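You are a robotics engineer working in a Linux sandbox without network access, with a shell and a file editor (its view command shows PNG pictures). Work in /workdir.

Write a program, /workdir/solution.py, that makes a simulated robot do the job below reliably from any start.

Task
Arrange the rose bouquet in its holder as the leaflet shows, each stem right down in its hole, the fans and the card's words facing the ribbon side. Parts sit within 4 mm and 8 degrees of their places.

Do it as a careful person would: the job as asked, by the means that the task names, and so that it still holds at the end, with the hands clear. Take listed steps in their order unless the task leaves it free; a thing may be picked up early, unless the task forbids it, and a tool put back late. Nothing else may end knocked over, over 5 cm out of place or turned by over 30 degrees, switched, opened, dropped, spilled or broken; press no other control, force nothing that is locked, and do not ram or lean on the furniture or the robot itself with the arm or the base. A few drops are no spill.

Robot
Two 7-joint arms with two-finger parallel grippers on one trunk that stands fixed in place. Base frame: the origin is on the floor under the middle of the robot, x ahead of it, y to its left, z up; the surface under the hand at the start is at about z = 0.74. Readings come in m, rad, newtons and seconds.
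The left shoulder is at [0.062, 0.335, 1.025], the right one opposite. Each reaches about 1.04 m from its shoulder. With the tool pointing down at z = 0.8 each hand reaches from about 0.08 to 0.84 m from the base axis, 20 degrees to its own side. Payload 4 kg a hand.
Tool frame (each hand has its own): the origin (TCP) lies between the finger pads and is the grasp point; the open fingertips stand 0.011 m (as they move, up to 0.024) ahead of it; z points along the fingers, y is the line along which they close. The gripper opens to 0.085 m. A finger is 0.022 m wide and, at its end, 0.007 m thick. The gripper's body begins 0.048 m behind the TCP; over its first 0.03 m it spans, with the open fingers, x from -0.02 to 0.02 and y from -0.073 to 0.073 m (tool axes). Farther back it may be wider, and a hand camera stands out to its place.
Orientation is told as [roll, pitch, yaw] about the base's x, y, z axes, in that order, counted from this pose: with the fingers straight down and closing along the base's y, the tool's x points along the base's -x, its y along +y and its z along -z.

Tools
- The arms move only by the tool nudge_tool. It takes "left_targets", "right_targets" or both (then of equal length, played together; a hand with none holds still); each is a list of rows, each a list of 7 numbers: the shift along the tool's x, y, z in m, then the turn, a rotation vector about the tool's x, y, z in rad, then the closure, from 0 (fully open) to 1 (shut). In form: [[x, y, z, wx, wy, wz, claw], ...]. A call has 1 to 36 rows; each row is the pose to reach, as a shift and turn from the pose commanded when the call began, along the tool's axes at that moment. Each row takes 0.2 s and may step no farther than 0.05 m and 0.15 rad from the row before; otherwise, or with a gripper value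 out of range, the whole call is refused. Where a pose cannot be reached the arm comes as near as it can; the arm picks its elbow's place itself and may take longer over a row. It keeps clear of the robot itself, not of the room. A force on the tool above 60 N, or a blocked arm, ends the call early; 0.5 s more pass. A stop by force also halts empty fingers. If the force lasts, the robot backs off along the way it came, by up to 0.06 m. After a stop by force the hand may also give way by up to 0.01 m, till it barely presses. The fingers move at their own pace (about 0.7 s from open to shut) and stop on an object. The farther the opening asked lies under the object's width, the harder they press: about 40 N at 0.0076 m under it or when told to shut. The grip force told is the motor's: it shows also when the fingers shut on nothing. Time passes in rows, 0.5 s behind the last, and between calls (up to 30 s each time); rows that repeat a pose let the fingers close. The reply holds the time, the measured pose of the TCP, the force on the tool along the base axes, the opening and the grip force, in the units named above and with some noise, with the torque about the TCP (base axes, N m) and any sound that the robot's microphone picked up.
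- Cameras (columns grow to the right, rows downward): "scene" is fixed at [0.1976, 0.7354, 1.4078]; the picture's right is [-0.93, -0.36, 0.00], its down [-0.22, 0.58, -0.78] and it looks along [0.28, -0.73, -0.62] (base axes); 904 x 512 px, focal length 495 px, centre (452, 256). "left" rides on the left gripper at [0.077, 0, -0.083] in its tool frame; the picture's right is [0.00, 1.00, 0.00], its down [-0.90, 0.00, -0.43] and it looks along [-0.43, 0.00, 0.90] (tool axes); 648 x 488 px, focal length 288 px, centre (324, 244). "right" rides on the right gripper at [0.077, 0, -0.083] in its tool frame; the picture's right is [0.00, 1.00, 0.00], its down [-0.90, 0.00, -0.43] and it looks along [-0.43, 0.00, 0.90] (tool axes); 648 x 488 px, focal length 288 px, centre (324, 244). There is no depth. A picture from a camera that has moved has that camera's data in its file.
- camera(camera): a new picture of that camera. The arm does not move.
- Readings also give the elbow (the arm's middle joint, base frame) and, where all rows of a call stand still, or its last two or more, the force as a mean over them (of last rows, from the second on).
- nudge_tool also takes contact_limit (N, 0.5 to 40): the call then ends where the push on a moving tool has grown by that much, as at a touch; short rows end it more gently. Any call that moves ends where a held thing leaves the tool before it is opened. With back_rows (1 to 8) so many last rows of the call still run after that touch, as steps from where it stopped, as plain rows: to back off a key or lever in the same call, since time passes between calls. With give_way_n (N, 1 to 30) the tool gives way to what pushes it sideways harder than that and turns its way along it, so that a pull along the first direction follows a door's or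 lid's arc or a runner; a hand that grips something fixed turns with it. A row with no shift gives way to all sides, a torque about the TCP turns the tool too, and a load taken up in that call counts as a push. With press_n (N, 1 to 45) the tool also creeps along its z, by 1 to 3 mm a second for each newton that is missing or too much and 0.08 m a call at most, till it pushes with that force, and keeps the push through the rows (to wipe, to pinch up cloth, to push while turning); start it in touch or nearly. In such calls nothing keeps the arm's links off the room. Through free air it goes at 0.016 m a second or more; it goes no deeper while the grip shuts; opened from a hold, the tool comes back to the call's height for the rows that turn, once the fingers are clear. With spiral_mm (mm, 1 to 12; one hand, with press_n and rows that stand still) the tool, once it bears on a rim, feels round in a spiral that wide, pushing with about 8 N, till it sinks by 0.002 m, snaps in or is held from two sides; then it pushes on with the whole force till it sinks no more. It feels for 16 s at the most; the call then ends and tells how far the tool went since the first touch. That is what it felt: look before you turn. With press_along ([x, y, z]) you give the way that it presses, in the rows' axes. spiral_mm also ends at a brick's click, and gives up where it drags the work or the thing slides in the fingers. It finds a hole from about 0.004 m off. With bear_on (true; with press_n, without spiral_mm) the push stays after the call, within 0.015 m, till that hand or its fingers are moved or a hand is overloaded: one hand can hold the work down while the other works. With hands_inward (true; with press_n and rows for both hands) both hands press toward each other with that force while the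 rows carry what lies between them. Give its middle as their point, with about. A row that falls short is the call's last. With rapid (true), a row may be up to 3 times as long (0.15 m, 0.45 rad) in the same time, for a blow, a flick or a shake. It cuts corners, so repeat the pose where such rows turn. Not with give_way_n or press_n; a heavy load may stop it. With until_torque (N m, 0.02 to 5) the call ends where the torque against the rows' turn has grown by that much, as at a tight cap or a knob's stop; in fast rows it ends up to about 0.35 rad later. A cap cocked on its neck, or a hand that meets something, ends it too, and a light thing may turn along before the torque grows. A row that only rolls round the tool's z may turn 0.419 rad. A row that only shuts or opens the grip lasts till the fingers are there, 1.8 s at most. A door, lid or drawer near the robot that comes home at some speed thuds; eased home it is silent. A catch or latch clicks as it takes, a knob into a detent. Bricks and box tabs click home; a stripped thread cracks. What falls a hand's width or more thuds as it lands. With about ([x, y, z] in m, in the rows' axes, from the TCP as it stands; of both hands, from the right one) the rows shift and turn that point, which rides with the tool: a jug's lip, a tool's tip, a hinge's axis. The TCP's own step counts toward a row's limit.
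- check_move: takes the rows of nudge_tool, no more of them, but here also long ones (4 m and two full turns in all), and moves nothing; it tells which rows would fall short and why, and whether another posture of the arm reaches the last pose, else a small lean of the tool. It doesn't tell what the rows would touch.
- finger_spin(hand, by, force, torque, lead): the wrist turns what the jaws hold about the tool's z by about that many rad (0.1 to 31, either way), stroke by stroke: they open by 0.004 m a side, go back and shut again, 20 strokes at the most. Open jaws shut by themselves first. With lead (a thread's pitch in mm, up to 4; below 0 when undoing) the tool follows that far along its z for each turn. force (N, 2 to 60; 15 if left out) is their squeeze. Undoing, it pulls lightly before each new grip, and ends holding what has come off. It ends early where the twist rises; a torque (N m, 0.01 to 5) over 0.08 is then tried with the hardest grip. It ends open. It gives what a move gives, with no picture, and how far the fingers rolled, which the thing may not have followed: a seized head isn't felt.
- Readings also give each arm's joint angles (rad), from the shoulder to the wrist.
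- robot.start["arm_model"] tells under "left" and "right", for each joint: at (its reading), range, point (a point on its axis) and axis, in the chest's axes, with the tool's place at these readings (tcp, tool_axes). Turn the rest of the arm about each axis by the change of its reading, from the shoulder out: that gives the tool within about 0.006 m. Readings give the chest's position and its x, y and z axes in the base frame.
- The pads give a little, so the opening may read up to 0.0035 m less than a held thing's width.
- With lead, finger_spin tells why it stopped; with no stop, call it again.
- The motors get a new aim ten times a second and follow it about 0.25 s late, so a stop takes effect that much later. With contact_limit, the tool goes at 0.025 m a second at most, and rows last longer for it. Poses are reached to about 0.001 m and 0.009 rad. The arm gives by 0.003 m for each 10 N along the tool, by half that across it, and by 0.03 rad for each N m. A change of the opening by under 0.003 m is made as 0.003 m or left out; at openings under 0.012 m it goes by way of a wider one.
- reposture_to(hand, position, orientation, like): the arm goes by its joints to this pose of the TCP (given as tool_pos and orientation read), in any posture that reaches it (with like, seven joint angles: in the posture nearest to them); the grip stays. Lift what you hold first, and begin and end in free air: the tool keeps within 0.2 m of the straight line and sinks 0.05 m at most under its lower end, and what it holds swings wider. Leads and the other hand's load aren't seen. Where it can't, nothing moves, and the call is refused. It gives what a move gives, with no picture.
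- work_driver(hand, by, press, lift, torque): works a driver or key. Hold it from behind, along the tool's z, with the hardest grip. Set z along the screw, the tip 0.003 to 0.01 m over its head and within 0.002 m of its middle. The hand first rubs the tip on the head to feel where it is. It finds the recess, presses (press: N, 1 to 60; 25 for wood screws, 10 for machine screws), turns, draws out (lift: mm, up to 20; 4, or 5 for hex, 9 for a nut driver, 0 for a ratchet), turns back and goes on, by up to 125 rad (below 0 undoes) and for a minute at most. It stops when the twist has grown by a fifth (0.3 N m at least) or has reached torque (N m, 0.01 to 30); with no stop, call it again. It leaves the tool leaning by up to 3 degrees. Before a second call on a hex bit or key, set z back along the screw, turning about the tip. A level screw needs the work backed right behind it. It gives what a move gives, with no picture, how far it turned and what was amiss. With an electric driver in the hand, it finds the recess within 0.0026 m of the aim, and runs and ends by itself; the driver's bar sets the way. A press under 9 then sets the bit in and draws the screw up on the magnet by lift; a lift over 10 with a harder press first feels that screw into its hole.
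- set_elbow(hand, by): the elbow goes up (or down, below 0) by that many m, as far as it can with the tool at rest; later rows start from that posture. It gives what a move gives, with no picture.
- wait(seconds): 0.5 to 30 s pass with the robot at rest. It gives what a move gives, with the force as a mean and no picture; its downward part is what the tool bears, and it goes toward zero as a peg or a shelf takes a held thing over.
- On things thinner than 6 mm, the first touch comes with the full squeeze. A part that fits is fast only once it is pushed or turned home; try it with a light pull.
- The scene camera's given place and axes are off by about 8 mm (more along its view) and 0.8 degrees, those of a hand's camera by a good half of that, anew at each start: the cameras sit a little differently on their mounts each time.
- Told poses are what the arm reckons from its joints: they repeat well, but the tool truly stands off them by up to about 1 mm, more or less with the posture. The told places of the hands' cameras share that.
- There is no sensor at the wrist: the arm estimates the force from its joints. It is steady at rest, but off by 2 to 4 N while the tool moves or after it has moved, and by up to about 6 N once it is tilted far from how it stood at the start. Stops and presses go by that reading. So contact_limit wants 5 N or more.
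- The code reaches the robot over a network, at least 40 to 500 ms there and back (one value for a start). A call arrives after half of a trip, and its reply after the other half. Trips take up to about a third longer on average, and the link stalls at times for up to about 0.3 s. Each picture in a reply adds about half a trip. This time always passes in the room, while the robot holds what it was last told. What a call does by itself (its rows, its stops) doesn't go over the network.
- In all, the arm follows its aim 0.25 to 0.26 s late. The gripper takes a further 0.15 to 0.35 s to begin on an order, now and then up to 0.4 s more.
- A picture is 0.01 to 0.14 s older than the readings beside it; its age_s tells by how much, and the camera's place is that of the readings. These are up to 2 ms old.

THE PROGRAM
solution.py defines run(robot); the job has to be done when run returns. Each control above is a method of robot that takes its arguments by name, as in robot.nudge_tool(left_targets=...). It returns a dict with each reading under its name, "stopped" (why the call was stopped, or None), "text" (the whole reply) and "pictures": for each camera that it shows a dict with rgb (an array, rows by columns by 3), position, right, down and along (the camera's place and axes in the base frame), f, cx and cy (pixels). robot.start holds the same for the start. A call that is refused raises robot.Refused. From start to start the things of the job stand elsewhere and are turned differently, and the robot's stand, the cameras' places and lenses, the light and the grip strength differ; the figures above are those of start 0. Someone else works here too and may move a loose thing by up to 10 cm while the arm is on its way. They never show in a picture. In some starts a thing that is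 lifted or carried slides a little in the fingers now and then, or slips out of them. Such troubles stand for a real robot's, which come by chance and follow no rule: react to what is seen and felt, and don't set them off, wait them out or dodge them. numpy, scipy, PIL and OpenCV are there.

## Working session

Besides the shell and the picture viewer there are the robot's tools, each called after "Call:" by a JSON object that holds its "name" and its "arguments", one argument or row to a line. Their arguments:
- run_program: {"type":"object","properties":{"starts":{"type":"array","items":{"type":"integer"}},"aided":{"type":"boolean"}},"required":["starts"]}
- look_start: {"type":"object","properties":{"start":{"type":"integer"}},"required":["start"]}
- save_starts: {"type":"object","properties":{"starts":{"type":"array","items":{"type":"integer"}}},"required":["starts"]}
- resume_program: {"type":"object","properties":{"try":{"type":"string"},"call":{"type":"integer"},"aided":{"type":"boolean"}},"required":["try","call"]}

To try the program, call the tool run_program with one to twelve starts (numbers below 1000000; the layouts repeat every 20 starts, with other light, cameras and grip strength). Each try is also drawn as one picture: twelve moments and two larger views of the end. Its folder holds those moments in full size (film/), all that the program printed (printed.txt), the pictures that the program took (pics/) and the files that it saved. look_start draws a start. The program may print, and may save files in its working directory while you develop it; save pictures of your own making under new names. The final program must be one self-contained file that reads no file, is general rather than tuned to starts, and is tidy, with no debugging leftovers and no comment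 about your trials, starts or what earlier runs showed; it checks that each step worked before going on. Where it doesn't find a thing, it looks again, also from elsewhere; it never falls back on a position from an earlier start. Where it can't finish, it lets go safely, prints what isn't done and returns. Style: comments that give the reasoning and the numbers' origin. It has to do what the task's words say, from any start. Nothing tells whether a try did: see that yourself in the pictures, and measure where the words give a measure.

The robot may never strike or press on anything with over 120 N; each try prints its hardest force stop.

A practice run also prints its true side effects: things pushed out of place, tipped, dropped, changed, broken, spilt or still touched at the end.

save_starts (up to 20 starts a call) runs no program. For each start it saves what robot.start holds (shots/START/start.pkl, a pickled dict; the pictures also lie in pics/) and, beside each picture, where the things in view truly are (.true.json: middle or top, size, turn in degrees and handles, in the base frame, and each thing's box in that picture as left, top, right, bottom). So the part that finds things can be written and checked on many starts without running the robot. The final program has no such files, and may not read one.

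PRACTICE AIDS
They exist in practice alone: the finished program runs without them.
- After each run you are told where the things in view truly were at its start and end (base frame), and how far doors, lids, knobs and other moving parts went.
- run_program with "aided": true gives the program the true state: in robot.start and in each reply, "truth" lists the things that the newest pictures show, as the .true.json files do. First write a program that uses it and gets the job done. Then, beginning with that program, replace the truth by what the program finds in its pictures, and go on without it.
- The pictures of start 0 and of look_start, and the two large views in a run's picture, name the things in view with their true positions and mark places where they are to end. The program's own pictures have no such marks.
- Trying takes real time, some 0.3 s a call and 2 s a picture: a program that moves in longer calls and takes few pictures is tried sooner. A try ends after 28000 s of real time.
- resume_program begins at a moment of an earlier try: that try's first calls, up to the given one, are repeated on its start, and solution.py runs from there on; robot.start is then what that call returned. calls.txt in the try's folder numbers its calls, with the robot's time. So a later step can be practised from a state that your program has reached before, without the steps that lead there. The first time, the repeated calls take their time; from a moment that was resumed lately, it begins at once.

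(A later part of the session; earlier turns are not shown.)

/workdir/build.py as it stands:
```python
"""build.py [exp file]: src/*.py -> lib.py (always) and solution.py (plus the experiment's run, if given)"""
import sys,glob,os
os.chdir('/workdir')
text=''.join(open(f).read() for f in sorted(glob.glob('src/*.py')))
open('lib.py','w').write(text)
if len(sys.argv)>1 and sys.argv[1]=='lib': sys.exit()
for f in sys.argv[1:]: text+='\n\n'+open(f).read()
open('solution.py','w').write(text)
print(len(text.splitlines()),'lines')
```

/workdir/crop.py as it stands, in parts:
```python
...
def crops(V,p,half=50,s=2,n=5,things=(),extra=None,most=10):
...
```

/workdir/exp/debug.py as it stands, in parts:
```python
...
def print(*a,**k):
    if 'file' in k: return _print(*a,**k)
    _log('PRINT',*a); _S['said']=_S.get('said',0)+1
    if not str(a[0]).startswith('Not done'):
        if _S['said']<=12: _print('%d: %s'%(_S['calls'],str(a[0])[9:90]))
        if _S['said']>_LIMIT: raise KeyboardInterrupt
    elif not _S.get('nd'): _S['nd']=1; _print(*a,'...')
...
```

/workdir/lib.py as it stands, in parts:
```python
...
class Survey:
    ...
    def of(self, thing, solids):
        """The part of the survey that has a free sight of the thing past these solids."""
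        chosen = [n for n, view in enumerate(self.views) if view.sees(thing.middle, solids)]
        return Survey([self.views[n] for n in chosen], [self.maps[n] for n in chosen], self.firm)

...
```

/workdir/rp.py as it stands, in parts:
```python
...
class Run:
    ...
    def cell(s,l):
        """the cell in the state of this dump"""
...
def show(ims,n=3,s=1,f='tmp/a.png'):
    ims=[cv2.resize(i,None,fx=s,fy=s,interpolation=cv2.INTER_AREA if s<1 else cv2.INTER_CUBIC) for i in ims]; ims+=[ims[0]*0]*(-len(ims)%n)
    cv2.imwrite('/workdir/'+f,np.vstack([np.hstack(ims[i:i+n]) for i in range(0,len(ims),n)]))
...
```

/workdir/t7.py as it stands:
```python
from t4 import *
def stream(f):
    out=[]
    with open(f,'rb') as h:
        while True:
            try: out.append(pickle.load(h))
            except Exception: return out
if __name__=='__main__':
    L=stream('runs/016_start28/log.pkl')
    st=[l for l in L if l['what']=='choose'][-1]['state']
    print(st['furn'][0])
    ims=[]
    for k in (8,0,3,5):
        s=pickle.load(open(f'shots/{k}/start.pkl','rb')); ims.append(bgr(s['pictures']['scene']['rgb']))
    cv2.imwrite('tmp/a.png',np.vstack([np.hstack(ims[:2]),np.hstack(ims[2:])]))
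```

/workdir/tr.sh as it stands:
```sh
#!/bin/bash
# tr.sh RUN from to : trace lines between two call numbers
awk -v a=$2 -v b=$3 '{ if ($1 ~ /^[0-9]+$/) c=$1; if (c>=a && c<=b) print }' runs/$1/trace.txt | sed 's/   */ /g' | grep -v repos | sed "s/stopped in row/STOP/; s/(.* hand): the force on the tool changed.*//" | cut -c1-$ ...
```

```bash
cd /workdir; sed -n 281,558p src/e_survey.py
```

```text
    def find_leaflet(self):
        spots = lattice(np.arange(0.45, 0.9, 0.012), np.arange(-0.3, 0.3, 0.03), TABLE)
        return self.find_level(LEAFLET, spots, np.arange(-40, 41, 4) * DEG, 4)

    def find_rack(self):
        spots = lattice(np.arange(0.3, 0.7, 0.009), np.arange(-0.52, -0.05, 0.02), TABLE)
        rack = self.find_level(RACK, spots, np.arange(-24, 25, 4) * DEG, 3)
        return replace(rack, place=self.by_empty_holes(rack.place))

    def by_empty_holes(self, rack):
        """The rack's pose, shifted so that its holes meet the dark dots on the level of its rails."""
        spots = np.vstack([view.on_level(dark_dots(view), BOARD + RACK_DEPTH) for view in self.views])
        offsets = ((carry(inverse(rack), spots)[:, None] - RACK_HOLES) * [1, 1, 0]).reshape(-1, 3)
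        offsets = offsets[(np.abs(offsets) < [0.006, 0.02, 1]).all(1)]
        alike = max(length(offsets[:, None] - offsets) < 0.002, key=sum, default=[])
        return rack @ pose(offsets[alike].mean(0)) if sum(alike) >= 3 else rack

    def find_holder(self):
        spots = self.peaks("crimson", TABLE + 0.02, 22, 0.03, 10)
        spots = (spots[:, None] * [1, 1, 0] + lattice([-0.01, 0.01], [-0.01, 0.01], TABLE)).reshape(-1, 3)
        return self.find_level(HOLDER, spots, np.arange(0, 360, 6) * DEG, 4)

    def find_card(self, holes):
        """The card, standing in one of these holes. It may lean by the play in its hole."""
        leans = [0 * Z] + [0.045 * heading(azimuth) for azimuth in np.arange(6) * np.pi / 3]
        axes = (turn(leans)[:, None] @ turn(np.outer(np.arange(-180, 0, 10) * DEG, Z))).reshape(-1, 3, 3)
        places = pose(holes[:, None], axes)
        ratings = np.array([self.rate(CARD.marks, 2, row) for row in places])
        return self.best_of([replace(self.refine(CARD, places[n, np.argmax(ratings[n])], 0, [0.02, 0.02, 0.08], about=0 * Z), standing=True)
                             for n in np.argsort(ratings.max(1))[-4:]])

    def find_fan(self):
        """A fan that stands. Both its sides look alike; the one toward the robot is taken as its front."""
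        spots = self.peaks("crimson", BOARD + 0.16, 3, 0.009, 300)
        found = self.find_level(FAN, spots - 0.16 * Z, np.arange(-180, 0, 10) * DEG, 2.5, 16)
        return found and replace(self.refine(FAN, found.place, [0.002, 0.002, 0], 0.03), standing=True)

    def find_fallen(self, kind):
        """The card or a fan, lying on the table or across other things: its sheet is as level as its stick allows."""
        spots = self.peaks(kind.marks[0].colour, np.arange(0.743, 0.86, 0.009), 3, 0.015, 14)
        axes = np.array([frame(way, np.cross(Z, way)) for way in sphere(700) if abs(way[2]) < 0.8])
        coarse, fits = [replace(mark, points=mark.points[::2]) for mark in kind.marks], []
        for spot in spots:
            places = pose(spot - axes @ kind.middle, axes)
            ratings = self.rate(coarse, 3, places) - 20 * (places[:, 2, 3] < TABLE - 0.012)
            fits.append(self.refine(kind, places[np.argmax(ratings)], 0.008, 0.08))
        found = self.best_of(fits)
        found = found and self.refine(kind, self.refine(kind, found.place, 0.004, 0.06).place, 0.001, 0.02)
        # Much that is white or red could pass for the sheet, but has no gold in the right place.
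        return found if found and self.agreement(kind.marks[1:], found.place) > 0.25 else None

    def find_heads(self, kind, count, holes):
        """Rose heads of a colour. Each one is taken out of the evidence before the next is sought."""
        colour = kind.marks[0].colour
        ball = [Mark(colour, 1, sphere(40) * 0.0165 + kind.middle), Mark(colour, 0.3, sphere(8) * 0.007 + kind.middle)]
        heads = []
        for _ in range(count):
            places = pose(self.peaks(colour, np.arange(0.758, 0.92, 0.009), 5, 0.014, 10) - kind.middle)
            best = places[np.argsort(self.rate(ball, 2, places))[-3:]] if len(places) else []
            head = self.best_of([self.refine(kind, place, 0.004, 0, ball) for place in best], ball)
            if not head or head.score < 0.1:
                break
            heads.append(self.stood(head, holes) or head)
            # Where the light is strong, a pink head looks white.
            self.explain([Solid.rod(0.0195, 0.078, 0.110).at(head.place)], {colour, "white"}, 0)
        return heads

    def find_stems(self, heads, middles):
        """Gives each head its stem. The clearest comes first, so that it can be explained before the next."""
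        def guess(head):
            return self.pointing(head, head.kind.marks[1:3], middles[length(middles - head.middle) > 0.001])

        for head in sorted(heads, key=lambda head: -guess(head)[1]):
            yield guess(head)[0]

    def find_sprig(self, holes, heads):
        fits = []
        for spot in self.peaks("sage", np.arange(0.755, 0.95, 0.009), 3, 0.025, 5):
            fit = self.refit(self.pointing(Thing(EUCALYPTUS, pose(spot - EUCALYPTUS.middle)), EUCALYPTUS.marks, heads)[0])
            fits.append(self.stood(fit, holes) if abs(fit.axis[2]) > 0.95 else fit)       # it can be upright only in a hole
        fits = [fit for fit in fits if fit and fit.score > 0]
        return max(fits, default=None, key=lambda fit: self.rate(EUCALYPTUS.marks, 1, fit.place[None]) * fit.score
                   - (not fit.standing) * self.oddness(EUCALYPTUS, fit.place[None], heads))

    def find_upright_strip(self, kind, holes):
        """A strip by the row of holes in its top."""
        own, best, found = np.array(STRIP_HOLES[kind]), 1.5, None
        for (a, b), (first, second) in itertools.product(itertools.combinations(holes, 2), itertools.combinations(own, 2)):
            if abs(second - first - length(b - a)) < 0.002:
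                gaps = length((a + np.outer(own - first, unit(b - a)))[:, None] - holes)
                met = gaps.min(1) < 0.004
                along, middle = np.polyfit(own[met], holes[gaps.argmin(1)[met]], 1)
                place = pose(middle, frame(Z - along * along[2], along))
                # A part of a longer row has holes where this strip would have none.
                on_it = (np.abs(carry(inverse(place), holes)) < [0.115, 0.005, 0.005]).all(1).sum()
                score = self.agreement(kind.marks, place)
                merit = 2 * met.sum() - on_it + 6 * (score - 0.8)
                if merit > best and middle[2] - kind.size > TABLE - 0.005:
                    best, found = merit, Thing(kind, place, score)
        return found

    def find_toppled_strip(self, kind, known):
        """A strip by its outline: near a known pose or level on any face if that fits, or else leaning on something."""
        centre, half = kind.solids[0].place[:3, 3], kind.solids[0].half
        spots = self.peaks("green", np.arange(0.762, 0.86, 0.012), 7, 0.012, 30)
        if not len(spots):
            return None
        fits, yaws = [], spun(np.arange(0, 180, 8) * DEG)
        coarse = [replace(mark, points=mark.points[::4]) for mark in kind.marks]
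        for up, height in zip(np.eye(3), half):
            places = pose(np.array([[*spot[:2], ground + height] for spot in spots for ground in (TABLE, BOARD)]))
            places = (places[:, None] @ yaws @ pose(axes=frame(up).T) @ pose(-centre)).reshape(-1, 4, 4)
            fits.append(self.refine(kind, places[np.argmax(self.rate(coarse, 3, places))], [0.008, 0.008, 0.002], [0, 0, 0.06], about=centre))
        leaning = (pose(spots[:4])[:, None] @ pose(axes=Rotation.random(800, 0).as_matrix()) @ pose(-centre)).reshape(-1, 4, 4)
        starts = [fit.place for fit in fits] + list(leaning[np.argsort(self.rate(coarse, 3, leaning))[-3:]])
        level = self.best_of(fits)
        free = [self.refine(kind, self.refine(kind, place, 0.008, 0.15, about=centre).place, 0.002, 0.04, about=centre) for place in starts]
        free = self.best_of([fit for fit in free if clearance(fit.solids()[0].skin(0.02)[None], self.firm)[0] > -0.006])
        kept = self.best_of([self.refine(kind, place, 0.001, 0.01, about=centre) for place in known])
        fit = max([(fit.score + odds, fit) for fit, odds in ((kept, 0.05), (level, 0), (free, -0.05)) if fit], key=lambda pair: pair[0])[1]
        # Its top is the face that shows holes; if none does, it is the lowest one.
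        rolls = np.arange(0, 2 * np.pi, np.pi / 2 if half[1] == half[2] else np.pi)
        places = fit.place @ pose(centre, turn(np.outer(rolls, X))) @ pose(-centre)
        votes = -1.5 * places[:, 2, 2]
        for view in self.views:
            holes, dots = view.project(carry(places, np.outer(STRIP_HOLES[kind], X))), dark_dots(view)
            facing = np.einsum("ni,ni->n", unit(view.eye - places[:, :3, 3]), places[:, :3, 2]) > 0.1
            votes += facing * (length(holes[:, :, None] - dots).min(2, initial=99) < 6).sum(1)
        return replace(fit, place=places[np.argmax(votes)])

    def words_in_front(self, card):
        """Above zero if the card's words are on the side that this pose takes for its front, below
        zero if they are on the other. They vary the brightness by a tenth and more; its back is blank."""
        points, vote = carry(card, lattice(np.linspace(-0.018, 0.018, 24), 0, np.linspace(0.129, 0.151, 14))), 0
        for view in self.views:
            facing = unit(points.mean(0) - view.eye) @ card[:3, 1]
            if abs(facing) > 0.25 and view.sees(points.mean(0), []):
                grey = cv2.remap(view.rgb[..., 1], view.project(points[None].astype(np.float32)), None, cv2.INTER_LINEAR)
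                vote += facing * np.clip(grey.std() / (grey.mean() + 1) - 0.05, -0.04, 0.04)
        return vote

    def find_held(self, kind, hold, grip):
        """The pose of a held part from its bare stem, in maps of change that are placed in the tool's frame.

        The arms disagree by up to 3 mm on where the hand is. That shifts the stem to the same side
        in all pictures, whereas its true offset turns with the wrist; so both are found together.
        """
        gripped = grip.place[2, 3] + grip.place[2, 2] * (fingertip(grip.width) - 0.011)
        seen = min(kind.bare - 0.006, gripped - 0.012, 0.08)
        marks = [Mark("change", 1, sleeve(0, 0.005, seen, 6)), Mark("change", -0.6, sleeve(0.006, 0.002, seen - 0.005, 6)),
                 Mark("change", 0.2, sleeve(0, 0.001, 0.006, 1)), Mark("change", -0.2, sleeve(0, -0.006, -0.001, 1))]
        if kind is FAN:
            marks += [Mark("crimson", 0.5, sleeve(0, 0.044, 0.054, 2)), Mark("crimson", -0.5, sleeve(0, 0.032, 0.042, 2))]
        pivot = carry(hold, gripped * Z)      # it can only have pivoted in the grip
        places = pose(pivot, turn(lattice(np.arange(-12, 13, 1.5), np.arange(-45, 46, 1.5), 0) * DEG)) @ shifted(hold, -pivot)
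        middle, fits = self.views[0].middle, []
        aside = unit(np.subtract(*self.views[0].project(np.outer([0, 0.1], Z))))[::-1] * [1, -1]
        for pixels in range(-6, 7):
            for view in self.views:
                view.middle = middle + pixels * aside
            best = places[np.argmax(self.rate(marks[:2], 2, places))]
            slides = best @ pose(np.outer(np.arange(-0.02, 0.02, 0.002), Z))
            best = slides[np.argmax(self.rate(marks, 1, slides))]
            for shift, twist in ((0.0015, 0.03), (0.0005, 0.01)):
                best = self.refine(kind, best, shift, twist, marks, seen / 2 * Z).place
            # All pictures but one must show the stem end at the same point.
            before, beyond = (self.sample("change", 0.7, carry(best[None], sleeve(0, *span, 1))).mean((1, 2)) > 0
                              for span in ((0.003, 0.009), (-0.009, -0.003)))
            score = self.agreement(marks[:1], best) * ((before & ~beyond).sum() >= len(self.views) - 1)
            # The stem tells nothing of the turn about itself; the pads set that.
            fits.append((self.rate(marks, 1, best[None])[0], Thing(kind, pose(best[:3, 3], frame(best[:3, 2], hold[:3, 0])), score)))
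        return max(fits, key=lambda fit: fit[0])[1]

    def holes(self):
        """The places of the dark dots on green that three or more pictures agree on."""
        rays = []
        for view, maps in zip(self.views, self.maps):
            dots = dark_dots(view)
            round_about = cv2.blur(maps["green"], (13, 13))[dots[:, 1].astype(int), dots[:, 0].astype(int)]
            rays.append(view.rays(dots[round_about > 200]))
        eyes, guesses = np.array([view.eye for view in self.views]), [np.zeros((0, 3))]
        for i, k in itertools.combinations(range(len(eyes)), 2):
            a, b = np.repeat(rays[i], len(rays[k]), 0), np.tile(rays[k], (len(rays[i]), 1))
            normal = np.cross(a, b)
            reach = (np.cross(eyes[k] - eyes[i], b) * normal).sum(1) / np.maximum(length(normal), 0.01) ** 2
            points = eyes[i] + a * reach[:, None]
            meet = (np.abs(unit(normal) @ (eyes[k] - eyes[i])) < 0.003) & (length(normal) > 0.2)
            guesses.append(points[meet & (points[:, 2] > TABLE) & (points[:, 2] < 0.9)])
        guesses, found = np.vstack(guesses), []
        while len(guesses):
            misses = [np.c_[length(np.cross((guesses - eye)[:, None], ways)), np.ones(len(guesses))]
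                      for eye, ways in zip(eyes, rays)]
            support = np.maximum(1 - (np.array([miss.min(1) for miss in misses]) / 0.004) ** 2, 0)
            best = np.argmax(support.sum(0))
            if support[:, best].sum() < 2.3:
                break
            seen = [(n, np.argmin(misses[n][best])) for n in np.flatnonzero(support[:, best])]
            found.append(meeting_point([eyes[n] for n, _ in seen], [rays[n][m] for n, m in seen]))
            for n, m in seen:
                rays[n] = np.delete(rays[n], m, 0)
            guesses = guesses[support.sum(0) >= 2.3]
        return np.reshape(found, (-1, 3))


def held_strip_pitch(view, hold):
    """How far a held strip has pivoted, from the way the two edges of its top run together. None if
    they don't run along the pads: an edge can get lost against another strip."""
    light = np.log(cv2.GaussianBlur(view.rgb, (0, 0), 1).astype(np.float32) + 12)
    ends = view.project(carry(hold, np.outer([-0.092, 0.092], X)))
    rows, edges = np.linspace(*np.clip(ends[:, 1], 0, 420), 130).astype(int), []
    for side in (-1, 1):
        columns = int(view.middle[0]) + side * np.arange(12, 150)
        steps = length(np.gradient(light[rows][:, columns], axis=1))
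        first = np.argmax(steps > 0.07, 1)[:, None]
        weights = steps ** 2 * (np.abs(np.arange(len(columns)) - first - 1) <= 3) + 1e-9
        edge = weights @ columns / weights.sum(1)
        misses = np.abs(np.polyval(siegelslopes(edge, rows), rows) - edge)
        on_line = misses <= max(1, np.median(misses))
        ends = np.polyval(np.polyfit(rows[on_line], edge[on_line], 1), rows[[0, -1]])
        edges.append(view.rays(np.column_stack([ends, rows[[0, -1]]])))
    axis = unit(np.cross(np.cross(*edges[0]), np.cross(*edges[1])))
    if abs(axis[1]) > 0.01:
        return None
    return np.arctan(np.cross(hold[:3, 0], axis)[1] / (hold[:3, 0] @ axis))


def find_held_strip(view, kind, hold):
    """The pose of a held strip from its holes and edges, in a picture of the holding hand that is
    placed in the tool's frame. The strip can only have slid and pivoted between the pads."""
    holes, dots, pitch = np.outer(STRIP_HOLES[kind], X), dark_dots(view, 25), held_strip_pitch(view, hold)
    likely, spread = ([0, 0, 0], [0.01, 0.01, 0.15]) if pitch is None else ([0, 0, pitch], [0.01, 0.01, 0.03])

    def misses(moves):
        """Each hole's distance from the nearest dot in pixels, and how unlikely the move is."""
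        places = pose(moves[..., :1] * X + moves[..., 1:2] * Z, turn(moves[..., 2:] * Y)) @ hold
        gaps = length(view.project(carry(places, holes))[..., None, :] - dots).min(-1, initial=8)
        return np.concatenate([gaps, (moves - likely) / spread], -1), places

    moves = lattice(np.arange(-0.02, 0.0201, 0.001), np.arange(-0.016, 0.0121, 0.001), np.arange(-30, 31, 2) * DEG)
    best = moves[np.argmin(length(misses(moves)[0]))]
    gaps, place = misses(least_squares(lambda move: misses(move)[0], best, x_scale=[0.001, 0.001, 0.02]).x)
    return Thing(kind, place, float((gaps[:len(holes)] < 5).sum() >= 2))


def likeness(before, after, mask):
    """How alike two pictures are within a mask, up to 1. They may be 8 pixels apart: 3 mm at the fingers."""
    greys = [np.log(view.rgb.sum(2, dtype=np.float32) + 30) for view in (before, after)]
    first, second = (cv2.GaussianBlur(grey, (0, 0), 1.5) - cv2.GaussianBlur(grey, (0, 0), 5) for grey in greys)
    inner = np.s_[8:-8, 8:-8]
    return np.nanmax(cv2.matchTemplate(second, first[inner], cv2.TM_CCORR_NORMED, mask=mask[inner].astype(np.float32)))


def meeting_point(eyes, rays):
    """The point nearest to all these sight lines."""
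    across = np.eye(3) - np.einsum("ni,nj->nij", rays, rays)
    return np.linalg.lstsq(across.sum(0), np.einsum("nij,nj->i", across, eyes), rcond=None)[0]


def dark_dots(view, largest=15):
    """The centres of dark spots that are lighter on all sides and under so many pixels across: holes."""
    grey = view.rgb[..., 1].astype(np.float32) + 4
    core = cv2.GaussianBlur(grey, (0, 0), 1.2)
    ground = cv2.morphologyEx(cv2.GaussianBlur(grey, (0, 0), 0.8), cv2.MORPH_CLOSE,
                              cv2.getStructuringElement(cv2.MORPH_ELLIPSE, (largest, largest)))
    depth = 1 - core / ground
    labels, _ = ndimage.label(depth > 0.5 * np.maximum(cv2.dilate(depth, np.ones((9, 9))), 0.3))
    dots = []
    for number, (rows, columns) in enumerate(ndimage.find_objects(labels), 1):
        inside = min(rows.start, columns.start) > 3 and rows.stop < len(grey) - 3 and columns.stop < grey.shape[1] - 3
        high, wide = rows.stop - rows.start, columns.stop - columns.start
        if not inside or min(high, wide) < 2 or max(high, wide) > min(largest - 1, 2.5 * min(high, wide)):
            continue
        window = np.s_[rows.start - 2:rows.stop + 2, columns.start - 2:columns.stop + 2]
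        peak = depth[window][labels[window] == number].max()
        if peak > 0.25 and np.isin(labels[window], (0, number)).all():
            row, column = ndimage.center_of_mass(np.maximum(depth[window] - 0.3 * peak, 0))
            dots.append([columns.start - 2 + column, rows.start - 2 + row])
    return np.reshape(dots, (-1, 2))
```

```bash
cd /workdir; ./tr.sh 023_start113 1205 1241 150; echo; ./tr.sh 023_start115 1070 1103 150; echo; ./tr.sh 023_start114 1790 1819 150; echo; ./tr.sh 023_start110 1095 1152 150; sed -n 1225,1242p runs/023_start113/calls.txt
```

```text
1209 2089.9 < follow holder moved False 0.22 pics [1203, 1206, 1209] [0.4s]
1209 2089.9 < measure_holes holde@[0.428 0.036 0.775] t0 s0.59 err[ 0.3 -0.3 0. ] tt0 14:[-1.4 -0.1] 15:[0. 0.] 16:[-0. 0.] [0.1s]
1209 2089.9 > look_closely right card@[ 0.581 -0.404 0.828] t4 s0.86 err[-1. 0.7 -0.2] tt3
1220 2105.3 > take_stock pics [1214, 1217, 1220]
1220 2105.3 < take_stock 3 loose
 card@[ 0.581 -0.405 0.828] t4 s0.86 err[-0.8 0.3 -0.2] tt3 [0.0s]
1220 2105.3 > choose 1
1220 2105.3 < choose right card@[ 0.581 -0.405 0.828] t4 s0.86 err[-0.8 0.3 -0.2] tt3 slant 0 w0.002 cost 0.1 -> card in hole 3 of the back row [0.2s]
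1220 2105.3 > pick card [ 0.5767 -0.4088 0.908 ]
1221 2107.1 r nudge [ 0.5372 -0.4439 1.0435] F [ 0.1 -1.7 0.1] w16.1 g0 
1225 2110.3 < still_there True 0.00 card@[ 0.581 -0.405 0.828] t4 s0.86 err[-0.8 0.3 -0.2] tt3 [0.0s]
1226 2113.9 r nudge 6.0 [ 0.576 -0.4094 0.9195] F [-1.4 -1.9 0.8] w16.1 g0 
1227 2116.2 r nudge 6.0 [ 0.5768 -0.4088 0.9083] F [-0.4 -2.9 1.1] w16.1 g0 
1229 2119.0 r nudge [ 0.5768 -0.4088 0.9084] F [-0.6 -2.7 1.1] w2.0 g35 
1230 2122.6 > gauge_stem 
1237 2132.6 r nudge [ 0.479 -0.1984 1.0311] F [ 0.1 -2.3 -0.2] w0.0 g34 STOP 10 (right hand): the held thing left the tool; the comm
1238 2133.8 r wait [ 0.479 -0.1985 1.0309] F [ 0. -2.4 -0.2] w0.0 g33 
1239 2134.9 r wait [ 0.479 -0.1985 1.0309] F [ 0. -2.4 -0.2] w0.0 g33 
1240 2136.0 r wait [ 0.479 -0.1985 1.0309] F [ 0. -2.4 -0.1] w0.0 g33 
1240 2136.0 ! SETBACK gauge_stem the card is no longer in the right hand
1240 2136.0 PRINT Setback: the card is no longer in the right hand
1241 2137.1 r wait [ 0.479 -0.1985 1.0309] F [ 0. -2.4 -0.2] w0.0 g33 

1076 1832.8 > take_stock pics [1070, 1073, 1076]
1076 1832.8 < take_stock 6 loose
 card@[ 0.627 -0.31 0.828] t3 s0.86 err[ 0.5 0.2 -0.1] tt3 [0.1s]
1076 1832.8 > choose 1
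1076 1832.8 < choose right card@[ 0.627 -0.31 0.828] t3 s0.86 err[ 0.5 0.2 -0.1] tt3 slant 0 w0.002 cost 2.7 -> card in the rack [19.4s]
1076 1832.8 > pick card [ 0.6233 -0.3128 0.9083]
1077 1854.2 r nudge [ 0.6339 -0.3267 1.0519] F [-2.4 0.8 0.1] w16.4 g0 
1081 1860.2 < still_there True 0.00 card@[ 0.627 -0.31 0.828] t3 s0.86 err[ 0.5 0.2 -0.1] tt3 [0.0s]
1082 1863.6 r nudge 6.0 [ 0.623 -0.3126 0.9202] F [-1. 0.3 1.6] w16.4 g0 
1083 1865.8 r nudge 6.0 [ 0.6233 -0.3127 0.9089] F [-1.1 0.9 0.7] w16.4 g0 
1085 1868.4 r nudge [ 0.6233 -0.3127 0.9088] F [-0.9 1. 0.6] w2.0 g34 
1086 1872.2 > gauge_stem 
1099 1893.3 r nudge [ 0.421 -0.2073 1.0303] F [-1.7 -0.3 0.2] w0.0 g32 STOP 11 (right hand): the held thing left the tool; the comm
1100 1894.4 r wait [ 0.4209 -0.2072 1.0302] F [-1.5 -0.3 -0.2] w0.0 g32 
1101 1895.5 r wait [ 0.4209 -0.2072 1.0303] F [-1.6 -0.2 -0.1] w0.0 g32 
1102 1896.5 r wait [ 0.4209 -0.2072 1.0303] F [-1.5 -0.2 -0.1] w0.0 g33 
1102 1896.5 ! SETBACK gauge_stem the card is no longer in the right hand
1102 1896.5 PRINT Setback: the card is no longer in the right hand
1103 1897.6 r wait [ 0.4209 -0.2072 1.0303] F [-1.6 -0.3 0. ] w0.0 g32 

1795 3003.7 < follow holder moved False 0.23 pics [1789, 1792, 1795] [0.4s]
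1795 3003.7 < measure_holes holde@[0.494 0.024 0.775] t0 s0.56 err[0.5 1. 0. ] tt0 14:[ 0.6 -0.9] 15:[-0.7 0. ] 16:[0.7 0. ] [0.1s]
1795 3003.7 > look_closely right card@[ 0.576 -0.36 0.828] t4 s0.94 err[-0.6 -0.2 -0.2] tt4
1806 3020.7 > take_stock pics [1799, 1802, 1806]
1806 3020.7 < take_stock 3 loose
 card@[ 0.576 -0.359 0.828] t3 s0.87 err[-1. 0.6 -0.1] tt4 [0.1s]
1806 3020.7 > choose 1
1806 3020.7 < choose right card@[ 0.576 -0.359 0.828] t3 s0.87 err[-1. 0.6 -0.1] tt4 slant 0 w0.002 cost 0.1 -> card in hole 3 of the back row [0.2s]
1806 3020.7 > pick card [ 0.5717 -0.3615 0.9082]
1807 3022.8 r nudge [ 0.584 -0.346 1.0518] F [ 1.9 0.6 -1.2] w16.0 g0 
1811 3025.8 < still_there True 0.00 card@[ 0.576 -0.359 0.828] t3 s0.87 err[-1. 0.6 -0.1] tt4 [0.1s]
1812 3029.2 r nudge 6.0 [ 0.571 -0.3619 0.9199] F [ 1. 1.8 -0.4] w16.0 g0 
1813 3031.4 r nudge 6.0 [ 0.5717 -0.3622 0.9081] F [ 1.5 0.1 -0.6] w16.0 g0 
1815 3034.1 r nudge [ 0.5717 -0.3621 0.9082] F [ 1.5 0. -0.6] w2.0 g26 
1816 3037.9 > gauge_stem 
1818 3040.5 r nudge [ 0.5102 -0.218 1.0205] F [ 1.6 -0.6 -0.3] w0.0 g25 STOP 8 (right hand): the held thing left the tool; the comma
1818 3040.5 ! SETBACK gauge_stem the right arm was stopped on its way: STOP 8 (right hand): the held thing left the tool; the commanded pose is now th
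1818 3040.5 PRINT Setback: the right arm was stopped on its way: STOP 8 (right hand): the held thing left the tool; the commanded pose is now the meas
1819 3041.6 r wait [ 0.5102 -0.2179 1.0206] F [-0.1 0.8 1.3] w0.0 g25 

1098 1993.8 > take_stock pics [1092, 1095, 1098]
1098 1993.8 < take_stock 2 loose
 fan@[0.551 0.33 0.843] t1 s0.88
 fan@[0.582 0.218 0.843] t2 s0.65 [0.1s]
1098 1993.8 > choose 2
1098 1993.8 < choose left fan@[0.582 0.218 0.843] t2 s0.65 slant 15 w0.004 cost 1.2 -> fan in socket 1 [0.5s]
1098 1993.8 > pick fan [0.5789 0.2127 0.937 ]
1099 1996.7 l nudge [0.5607 0.3146 1.0415] F [-0.2 2.3 2.4] w15.5 g0 
1105 2001.6 < still_there True 0.00 fan@[0.582 0.218 0.843] t2 s0.65 [0.0s]
1106 2005.3 l nudge 6.0 [0.5784 0.2095 0.9485] F [0.5 0.3 3.7] w15.5 g0 
1107 2007.6 l nudge 6.0 [0.5795 0.2126 0.9364] F [-0.4 -0.1 2.8] w15.5 g0 
1109 2010.5 l nudge [0.5788 0.2126 0.9368] F [-1.9 0.4 2.7] w4.0 g32 
1110 2014.2 > gauge_stem 
1125 2040.2 < find_held 0.93 pics [1119, 1121, 1123, 1125] [0.8s]
1125 2040.2 < gauge_stem tip [0.5 0.7 0.1] tilt [-0.5 -1.7] fan@[0.447 0.262 1.022] t16 s0.00 [1.6s]
1125 2040.2 PRINT Setback: the fan in socket 1 can't be set in as it is held
1125 2040.2 > inspect left
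1137 2062.3 < follow rack moved False 0.79 pics [1131, 1134, 1137] [0.0s]
1137 2062.3 > gauge_stem 
1148 2082.4 l nudge [0.4478 0.2452 1.114 ] F [0.2 3.3 0.9] w0.0 g28 STOP 6 (left hand): the held thing left the tool; the comman
1149 2083.7 l wait [0.4477 0.2452 1.1138] F [0. 3.3 1. ] w0.0 g29 
1150 2084.9 l wait [0.4477 0.2452 1.1138] F [0.2 3.4 1. ] w0.0 g29 
1151 2086.1 l wait [0.4477 0.2452 1.1138] F [0.1 3.3 1. ] w0.0 g29 
1151 2086.1 ! SETBACK gauge_stem the fan is no longer in the left hand
1151 2086.1 PRINT Setback: the fan is no longer in the left hand
1152 2087.3 l wait [0.4477 0.2452 1.1138] F [0.2 3.3 1. ] w0.0 g29 
1225 2110.4 s camera
1226 2113.9 s nudge_tool
1227 2116.2 s nudge_tool
1228 2117.2 s nudge_tool
1229 2119.0 s nudge_tool
1230 2122.6 s nudge_tool
1231 2123.1 s check_move
1232 2125.4 s nudge_tool
1233 2125.7 s check_move
1234 2129.1 s nudge_tool
1235 2130.1 s nudge_tool
1236 2130.2 s camera
1237 2132.6 s nudge_tool
1238 2133.8 s wait
1239 2134.9 s wait
1240 2136.0 s wait
1241 2137.1 s wait
1242 2138.2 s wait
```

```bash
cd /workdir; for r in runs/02[0-3]_start*; do [ -f $r/trace.txt ] || continue; awk -v r=$r '/> pick /{n++; kind=$5" "$6; t=$2; c=$1} /PRINT Setback/ && /no longer in the (left|right) hand|held thing left/{s=s sprintf(" [%s #%d %+.0fs call %d]",kind,n,$2-t,$1)} END{print r, "picks",n,s}' $r/trace.txt; done
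```

```text
runs/020_start51 picks 1 
runs/020_start53 picks 6 
runs/020_start54 picks 1 
runs/020_start62 picks 6 
runs/020_start64 picks 6 
runs/020_start71 picks 1 
runs/021_start100 picks 20 
runs/021_start101 picks 33 
runs/021_start102 picks 7 
runs/021_start103 picks 19  [eucalyptus sprig #19 +24s call 1488]
runs/021_start104 picks 22  [fan [0.5452 #22 +53s call 1563]
runs/021_start105 picks 18 
runs/022_start106 picks 18 
runs/022_start107 picks 53 
runs/022_start108 picks 29 
runs/022_start109 picks 171  [eucalyptus sprig #23 +28s call 1211] [eucalyptus sprig #69 +26s call 2989] [eucalyptus sprig #94 +28s call 3971] [eucalyptus sprig #95 +27s call 4063] [eucalyptus sprig #111 +26s call 4586] [eucalyptus sprig #119 +26s call 4916] [eucalyptus sprig #153 +26s call 6123]
runs/022_start120 picks 29  [fan [0.6021 #28 +34s call 1448]
runs/022_start122 picks 21 
runs/023_start110 picks 21  [fan [0.5789 #18 +92s call 1151]
runs/023_start111 picks 65  [fan [ #55 +57s call 3254]
runs/023_start112 picks 28  [low strip #1 +32s call 111] [eucalyptus sprig #17 +54s call 1293]
runs/023_start113 picks 21  [card [ #21 +31s call 1240]
runs/023_start114 picks 26  [red rose #16 +20s call 1013] [card [ #26 +20s call 1818]
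runs/023_start115 picks 23  [red rose #15 +52s call 924] [card [ #17 +64s call 1102]
```

```bash
cd /workdir; python3 - <<'EOF'
import glob,re,os
import numpy as np
for r in sorted(glob.glob('runs/02[1-3]_start*')):
    out=[];n=0;last=None;ch=''
    for l in open(r+'/trace.txt'):
        if '< choose' in l: ch=l
        if '> pick' in l:
            n+=1; last=None
            m=re.search(r'(\w+) (\S+?)\s*@.* t(\d+) s.*slant (\S+) w(\S+)',ch); d=m.groups() if m else None
        m=re.search(r'^\s*(\d+).*< gauge_(stem|strip) tip \[(.*?)\] tilt \[(.*?)\]',l)
        if m and d:
            tip=np.array(m[3].split(),float); tl=np.array(m[4].split(),float)
            if last is None:
                if (abs(tip[2])>3.5 or np.abs(tl).max()>7) and int(d[2])<10: out.append(f"#{n} {d[1]} sl{d[3]} c{m[1]} tip{tip.round(0)} t{tl.round(0)}")
            last=tip
    print(r[5:],n,'; '.join(out)[:600])
EOF
ls runs/023_start113; cat runs/023_start113/printed.txt | head -20
```

```text
021_start100 20 
021_start101 33 #33 fan sl15 c2156 tip[ 2.  4. 41.] t[ -2. -22.]
021_start102 7 
021_start103 19 
021_start104 22 
021_start105 18 #3 tall sl0 c191 tip[-3.  0.  4.] t[-6.  0.]; #10 r sl0 c647 tip[ 2. -0.  5.] t[-0.  0.]
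022_start106 18 #9 r sl0 c612 tip[10.  2. 46.] t[-25. -11.]
022_start107 53 #1 s sl-15 c102 tip[-1.  0. -6.] t[0. 0.]
022_start108 29 #27 card sl0 c1817 tip[-2. -0. -6.] t[ 1. -0.]
022_start109 171 #1 s sl-15 c102 tip[ 5.  0. -4.] t[-3.  0.]
022_start120 29 
022_start122 21 
023_start110 21 
023_start111 65 #3 tall sl0 c207 tip[ 2.  0. -4.] t[-2.  0.]; #29 fan sl0 c1703 tip[ 0.  1. -9.] t[-1. -1.]; #39 fan sl0 c2273 tip[ 0.  1. -6.] t[-1. -1.]; #45 fan sl0 c2614 tip[  0.   2. -25.] t[-0. -1.]
023_start112 28 #24 card sl-15 c1736 tip[ 8.  0. -5.] t[-3.  0.]
023_start113 21 
023_start114 26 
023_start115 23 
calls.txt
film
film.png
log.pkl
pics
printed.txt
solution.py
trace.txt
585: the red rose in hole 1 of the middle row is not to be seen in its place
740: the white rose is no longer where it was seen
1240: the card is no longer in the right hand
1430: no part for the card in hole 3 of the back row is to be seen
1527: the left arm refused a move: it found no way there; nothing moved
1712: no part for the card in hole 3 of the back row is to be seen
1902: no part for the card in hole 3 of the back row is to be seen
2094: no part for the card in hole 3 of the back row is to be seen
2280: no part for the card in hole 3 of the back row is to be seen
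2468: no part for the card in hole 3 of the back row is to be seen
2649: no part for the card in hole 3 of the back row is to be seen
2836: no part for the card in hole 3 of the back row is to be seen
ABORTED
real 2571 cpu 437 pics 985
```

```bash
cd /workdir; ./tr.sh 023_start114 995 1014 170; echo; ./tr.sh 023_start115 895 925 170; echo; ./tr.sh 023_start112 88 112 170;echo; ./tr.sh 023_start112 1262 1294 170
```

```text
1000 1663.6 < follow rack moved False 0.73 pics [990, 993, 996, 1000] [0.0s]
1000 1663.6 > take_stock pics [990, 993, 996, 1000]
1000 1663.6 < take_stock 6 loose
 red r@[ 0.523 -0.398 0.768] t87 s0.87 err[1.3 1.6 1.2] tt89 [0.3s]
1000 1663.6 > choose 1
1000 1663.6 < choose right red r@[ 0.523 -0.398 0.768] t87 s0.87 err[1.3 1.6 1.2] tt89 slant -90 w0.0047 cost 3.2 -> LAY [0.8s]
1000 1663.6 > pick red rose [ 0.5098 -0.4192 0.7856]
1001 1666.8 r nudge [ 0.5047 -0.3938 0.9329] F [ 1.2 1. -1. ] w16.4 g0 
1005 1670.0 < still_there True 0.31 red r@[ 0.523 -0.398 0.768] t87 s0.87 err[1.3 1.6 1.2] tt89 [0.1s]
1006 1673.6 r nudge 6.0 [ 0.5088 -0.4196 0.7973] F [1.2 0.9 0.1] w16.4 g0 
1007 1675.8 r nudge 6.0 [ 0.5096 -0.4196 0.7859] F [0.1 0.8 1.1] w16.4 g0 
1009 1678.3 r nudge [ 0.5092 -0.4196 0.7861] F [-2.6 1.8 1.9] w4.8 g29 
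1010 1680.7 r nudge [ 0.509 -0.4198 0.8318] F [ 0.9 -0.3 -3.3] w0.0 g23 STOP 10 (right hand): the held thing left the tool; the comm
1011 1681.8 r wait [ 0.509 -0.4198 0.832 ] F [ 1.7 -0.3 -2.9] w0.0 g23 
1012 1682.8 r wait [ 0.509 -0.4198 0.8321] F [ 1.6 -0.4 -3. ] w0.0 g23 
1013 1683.9 r wait [ 0.509 -0.4198 0.8321] F [ 1.7 -0.3 -2.9] w0.0 g23 
1013 1683.9 ! SETBACK pick the red rose is no longer in the right hand
1013 1683.9 PRINT Setback: the red rose is no longer in the right hand
1014 1685.0 r wait [ 0.509 -0.4198 0.8321] F [ 1.7 -0.4 -2.9] w0.0 g23 

 899 1545.8 > take_stock pics [890, 893, 896, 899]
 899 1545.8 < take_stock 7 loose
 red r@[ 0.541 -0.493 0.757] t82 s0.91 err[-0.6 -1.6 1.8] tt83 [0.2s]
 899 1545.8 > choose 1
 899 1545.8 < choose right red r@[ 0.541 -0.493 0.757] t82 s0.91 err[-0.6 -1.6 1.8] tt83 slant 50 w0.041 cost 2.6 -> red rose in hole 4 of the back row [1.9s]
 899 1545.8 > pick red rose [ 0.5047 -0.5261 0.7762]
 900 1550.0 r nudge [ 0.4836 -0.5322 0.911 ] F [-0.7 1.7 -0.1] w50.8 g0 
 906 1559.0 < still_there True 0.34 red r@[ 0.541 -0.493 0.757] t82 s0.91 err[-0.6 -1.6 1.8] tt83 [0.1s]
 907 1562.4 r nudge 6.0 [ 0.4975 -0.528 0.7854] F [-2.6 1.7 -0.6] w50.8 g0 
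 908 1564.6 r nudge 6.0 [ 0.5043 -0.5257 0.7765] F [-1.7 3. -0.4] w50.8 g0 
 910 1567.7 r nudge [ 0.5043 -0.5264 0.7768] F [-2.3 3. -0.6] w41.2 g39 
 911 1570.3 r nudge [ 0.5043 -0.5264 0.8289] F [-0.9 1. -0.3] w29.2 g1 STOP 11 (right hand): the held thing left the tool; the comm
 911 1570.3 > gauge_stem 
 913 1575.3 r nudge [ 0.5204 -0.253 0.8936] F [-0.4 2. -0.9] w0.0 g31 
 922 1595.1 r wait [ 0.4623 -0.1858 0.9499] F [ 0.1 -0.4 -0.2] w0.0 g31 
 923 1596.2 r wait [ 0.4623 -0.1858 0.9498] F [ 0.2 -0.3 -0.2] w0.0 g31 
 924 1597.3 r wait [ 0.4623 -0.1858 0.9499] F [ 0.3 -0.4 -0.2] w0.0 g31 
 924 1597.3 ! SETBACK gauge_stem the red rose is no longer in the right hand
 924 1597.3 PRINT Setback: the red rose is no longer in the right hand
 925 1598.4 r wait [ 0.4623 -0.1858 0.9499] F [ 0.2 -0.3 -0.2] w0.0 g31 

 90 142.2 > take_stock pics [80, 83, 86, 90]
 90 142.2 < take_stock 17 loose
 NEW mediu@[0.466 0.381 0.779] t0 s0.89 err[ 0.2 0.3 -0.8] tt0
 NEW low s@[0.393 0.397 0.769] t0 s0.91 err[ 0.4 0.3 -0.8] tt0 [0.1s]
 90 142.2 > choose 1
 90 142.2 < choose left low s@[0.393 0.397 0.769] t0 s0.91 err[ 0.4 0.3 -0.8] tt0 slant 0 w0.044 cost 0.3 -> low strip [0.8s]
 90 142.2 > pick low strip [0.3934 0.3973 0.7989]
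 91 145.6 l nudge [0.3882 0.4218 0.9538] F [ 0.5 0.1 -2. ] w54.5 g0 
 97 151.0 < still_there True 0.99 low s@[0.393 0.397 0.769] t0 s0.91 err[ 0.4 0.3 -0.8] tt0 [0.1s]
 98 155.0 l nudge 6.0 [0.3933 0.3969 0.8108] F [1. 0.2 1.3] w54.5 g0 
 99 157.3 l nudge 6.0 [0.3932 0.3977 0.7983] F [ 1.4 1. -0.1] w54.5 g0 
 101 161.0 l nudge [0.3937 0.3977 0.7999] F [0.6 1. 1.7] w25.2 g38 
 102 163.6 l nudge [0.393 0.3971 0.8457] F [ 0.2 0.2 -3.5] w14.9 g0 STOP 11 (left hand): the held thing left the tool; the comma
 103 163.6 ! SETBACK gauge_strip the holes of the low strip are not to be seen in the hand
 103 163.6 PRINT Setback: the holes of the low strip are not to be seen in the hand
 104 163.6 ! SETBACK gauge_strip the holes of the low strip are not to be seen in the hand
 104 163.6 PRINT Setback: the holes of the low strip are not to be seen in the hand
 105 163.6 ! SETBACK gauge_strip the holes of the low strip are not to be seen in the hand
 105 163.6 PRINT Setback: the holes of the low strip are not to be seen in the hand
 106 163.6 ! SETBACK gauge_strip the holes of the low strip are not to be seen in the hand
 106 163.6 PRINT Setback: the holes of the low strip are not to be seen in the hand
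 106 163.6 > lay_down 
 108 170.2 l nudge [0.4205 0.6606 0.8433] F [ 2.7 0.1 -1.3] w0.0 g32 
 109 171.4 l wait [0.4206 0.6604 0.8433] F [ 2.4 0. -1.5] w0.0 g32 
 110 172.8 l wait [0.4206 0.6604 0.8432] F [ 2.4 0. -1.3] w0.0 g32 
 111 174.1 l wait [0.4206 0.6604 0.8432] F [ 2.5 -0.1 -1.2] w0.0 g32 
 111 174.1 ! SETBACK lay_down the low strip is no longer in the left hand
 111 174.1 PRINT Setback: the low strip is no longer in the left hand
 112 175.3 l wait [0.4206 0.6604 0.8432] F [ 2.5 -0.1 -1.4] w0.0 g32 

1268 2272.9 < follow rack moved False 0.74 pics [1259, 1262, 1265, 1268] [0.0s]
1268 2272.9 > take_stock pics [1259, 1262, 1265, 1268]
1268 2272.9 < take_stock 5 loose
 eucal@[ 0.641 -0.13 0.786] t115 s0.93 err[ 1.7 3.6 -1. ] tt117
 eucal@[ 0.627 -0.034 0.753] t94 s0.92 err[-1. 0.4 -2.4] tt92 [0.2s]
1268 2272.9 > choose 2
1268 2272.9 < choose left eucal@[ 0.641 -0.13 0.786] t115 s0.93 err[ 1.7 3.6 -1. ] tt117 slant -62 w0.0047 cost 1.8 -> eucalyptus sprig in hole 1 of the back row [2.1s]
1268 2272.9 > pick eucalyptus sprig [ 0.6277 -0.1421 0.8106]
1269 2277.8 l nudge [ 0.633 -0.0732 0.9405] F [-1.2 1. -2.6] w15.6 g0 
1273 2284.1 < still_there True 0.86 eucal@[ 0.641 -0.13 0.786] t115 s0.93 err[ 1.7 3.6 -1. ] tt117 [0.1s]
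1274 2288.1 l nudge 6.0 [ 0.6285 -0.1321 0.8166] F [-0.2 0.8 -0.7] w15.6 g0 
1275 2290.5 l nudge 6.0 [ 0.6282 -0.1425 0.8103] F [ 1.1 1.3 -1. ] w15.6 g0 
1277 2293.4 l nudge [ 0.6282 -0.1425 0.8105] F [ 1. 1.3 -1. ] w4.8 g37 
1278 2297.4 > gauge_stem 
1290 2323.0 l nudge [0.4494 0.3477 0.9112] F [ 1.5 0. -1. ] w0.0 g32 STOP 11 (left hand): the held thing left the tool; the comma
1291 2324.2 l wait [0.4494 0.3477 0.9111] F [ 1.5 -0.3 -0.9] w0.0 g32 
1292 2325.5 l wait [0.4494 0.3477 0.9111] F [ 1.4 -0.1 -0.7] w0.0 g32 
1293 2326.8 l wait [0.4494 0.3477 0.9111] F [ 1.4 0. -0.8] w0.0 g32 
1293 2326.8 ! SETBACK gauge_stem the eucalyptus sprig is no longer in the left hand
1293 2326.8 PRINT Setback: the eucalyptus sprig is no longer in the left hand
1294 2328.0 l wait [0.4494 0.3477 0.9111] F [ 1.4 -0.3 -0.8] w0.0 g31 
```

```bash
cd /workdir; cat rp.py crop.py; ./tr.sh 023_start113 1241 1431 200 | head -50
```

```text
from t7 import *
class Run:
    def __init__(s,name):
        s.name=name; s.k=int(name.split('start')[1]); s.L=stream(f'/workdir/runs/{name}/log.pkl'); s.snaps={l['call']:l for l in s.L if l['what']=='snap'}
        s.byn={l['n']:l for l in s.snaps.values()}
        s.files=[f for f in sorted(glob.glob(f'/workdir/runs/{name}/pics/*.png')) if not f.split('/')[-1].startswith('000')]
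        s.files.sort(key=lambda f:int(f.split('/')[-1].split('_')[0]))
        s.c=Cell(FakeRobot(s.k))
        for l in s.snaps.values(): a=getattr(s.c,l['side']); a.mount,a.cast=l['mount'],l['cast']
    def view(s,l):
        v=View(dict(l['pic'],rgb=cv2.imread(s.files[l['n']-1])[...,::-1].copy()),getattr(s.c,l['side']),[Solid(*p) for p in l['parts']]); v.call=l['call']; v.n=l['n']; v.snap=l; return v
    def views(s,calls): return [s.view(s.snaps[c]) for c in calls]
    def get(s,what,call): return next(l for l in s.L if l['what']==what and l['call']>=call)
    def all(s,what): return [l for l in s.L if l['what']==what]
    def of(s,l): return [s.view(s.byn[n]) for n in l['views']]
    def cell(s,l):
        """the cell in the state of this dump"""
        st=l['state']; sc=s.c.scene=Scene(); f=lambda t: t and Thing(KINDS[t[0]],t[1].copy(),*t[2:])
        sc.table,sc.leaflet,sc.rack,sc.holder=map(f,st['furn']); sc.loose=[f(t) for t in st['loose']]; sc.stands=[Solid(p,FAN_STAND.half) for p in st['stands']]
        for slot,(m,t) in zip(sc.slots,st['slots']): slot.mouth,slot.part=m.copy(),f(t)
        sn=s.snaps[max(c for c in s.snaps if c<=l['call'])]
        for a in (s.c.left,s.c.right): setq(a,sn['q'][a.side])
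        s.truth=sn['truth']
        return s.c
def show(ims,n=3,s=1,f='tmp/a.png'):
    ims=[cv2.resize(i,None,fx=s,fy=s,interpolation=cv2.INTER_AREA if s<1 else cv2.INTER_CUBIC) for i in ims]; ims+=[ims[0]*0]*(-len(ims)%n)
    cv2.imwrite('/workdir/'+f,np.vstack([np.hstack(ims[i:i+n]) for i in range(0,len(ims),n)]))
def desc(t): return f'{t.kind.name[:6]}@{t.middle.round(3)} t{np.arccos(min(1,t.axis[2]))/DEG:.0f} s{t.score:.2f}'
from ev import *
def crops(V,p,half=50,s=2,n=5,things=(),extra=None,most=10):
    ims=[]
    for k,v in sorted(enumerate(V),key=lambda kv:length(kv[1].eye-p)):
        if v.sees(np.array(p,float),[]) and len(ims)<most:
            u=np.round(v.project(np.array(p,float))).astype(int)
            im=draw(v,things,s) if extra is None else cv2.resize(extra(k,v),None,fx=s,fy=s)
            im=cv2.copyMakeBorder(im,*[half*s]*4,cv2.BORDER_CONSTANT); im=im[u[1]*s:(u[1]+2*half)*s,u[0]*s:(u[0]+2*half)*s].copy()
            cv2.putText(im,str(k),(2,12),0,0.45,(0,255,255)); ims.append(im)
    return ims+[ims[0]*0]*(-len(ims)%n)
1241 2137.1 r wait [ 0.479 -0.1985 1.0309] F [ 0. -2.4 -0.2] w0.0 g33 
1242 2138.2 r wait [ 0.479 -0.1985 1.0309] F [ 0.1 -2.4 -0.1] w0.0 g33 
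1243 2139.4 r wait [ 0.479 -0.1985 1.0309] F [ 0. -2.4 -0.1] w0.0 g33 
1243 2139.4 > survey_table 
1304 2198.7 < follow rack moved False 0.92 pics [1246, 1249, 1252, 1255, 1258, 1261, 1264, 1267, 1271, 1274, 1277, 1280, 1283, 1286, 1289, 1292, 1295, 1298, 1301, 1304] [0.1s]
1304 2198.7 < follow holder moved False 0.41 pics [1246, 1249, 1252, 1255, 1258, 1261, 1264, 1267, 1271, 1274, 1277, 1280, 1283, 1286, 1289, 1292, 1295, 1298, 1301, 1304] [0.3s]
1304 2198.7 > take_stock pics [1246, 1249, 1252, 1255, 1258, 1261, 1264, 1267, 1271, 1274, 1277, 1280, 1283, 1286, 1289, 1292, 1295, 1298, 1301, 1304]
1304 2198.7 < take_stock 2 loose
 fan@[0.583 0.248 0.843] t2 s0.91 err[ 2.1 -0.7 -2. ] tt2
 fan@[0.567 0.363 0.843] t1 s0.92 err[ 1.9 0.4 -2. ] tt2 [1.8s]
1367 2265.0 < follow rack moved False 0.84 pics [1307, 1310, 1313, 1316, 1319, 1322, 1326, 1329, 1332, 1335, 1338, 1341, 1344, 1347, 1351, 1354, 1357, 1360, 1363, 1367] [0.1s]
1367 2265.0 < follow holder moved False 0.34 pics [1307, 1310, 1313, 1316, 1319, 1322, 1326, 1329, 1332, 1335, 1338, 1341, 1344, 1347, 1351, 1354, 1357, 1360, 1363, 1367] [0.3s]
1367 2265.0 > take_stock pics [1307, 1310, 1313, 1316, 1319, 1322, 1326, 1329, 1332, 1335, 1338, 1341, 1344, 1347, 1351, 1354, 1357, 1360, 1363, 1367]
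1367 2265.0 < take_stock 2 loose
 fan@[0.583 0.248 0.843] t3 s0.93
 fan@[0.567 0.363 0.843] t1 s0.92 [1.6s]
1430 2328.1 < follow rack moved False 0.91 pics [1370, 1373, 1376, 1379, 1382, 1385, 1389, 1392, 1395, 1398, 1401, 1404, 1408, 1411, 1414, 1417, 1420, 1423, 1426, 1430] [0.1s]
1430 2328.1 < follow holder moved False 0.39 pics [1370, 1373, 1376, 1379, 1382, 1385, 1389, 1392, 1395, 1398, 1401, 1404, 1408, 1411, 1414, 1417, 1420, 1423, 1426, 1430] [0.3s]
1430 2328.1 > take_stock pics [1370, 1373, 1376, 1379, 1382, 1385, 1389, 1392, 1395, 1398, 1401, 1404, 1408, 1411, 1414, 1417, 1420, 1423, 1426, 1430]
1430 2328.1 < take_stock 2 loose
 fan@[0.583 0.249 0.843] t2 s0.92 err[ 17.6 -114.2 -2. ] tt2
 fan@[0.566 0.364 0.843] t1 s0.81 err[ 1.3 0.6 -2. ] tt2 [1.5s]
1430 2328.1 > choose 0
1430 2328.1 < choose None [0.0s]
1430 2328.1 PRINT Setback: no part for the card in hole 3 of the back row is to be seen
1430 2328.1 > survey_table 
```

```bash
cd /workdir; python3 build.py lib; python3 - <<'EOF'
from crop import *
r=Run('023_start113'); l=r.get('stock',1304); c=r.cell(l); V=r.of(l)
print([ (t['name'],t['centre'],t.get('tilt'),t.get('turned')) for t in r.truth if 'card' in t['name'] or 'fan' in t['name']])
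show(crops(V,[0.434,-0.121,0.748],half=70,s=2,n=5),n=5)
EOF
```

```text
[('card pick', [0.582, -0.405, 0.828], 3, None), ('card pick', [0.493, -0.198, 0.947], 1, None), ('pleated fan', [0.581, 0.249, 0.845], 2, None), ('pleated fan', [0.565, 0.363, 0.845], 2, None), ('card pick', [0.434, -0.121, 0.748], 86, None)]
```

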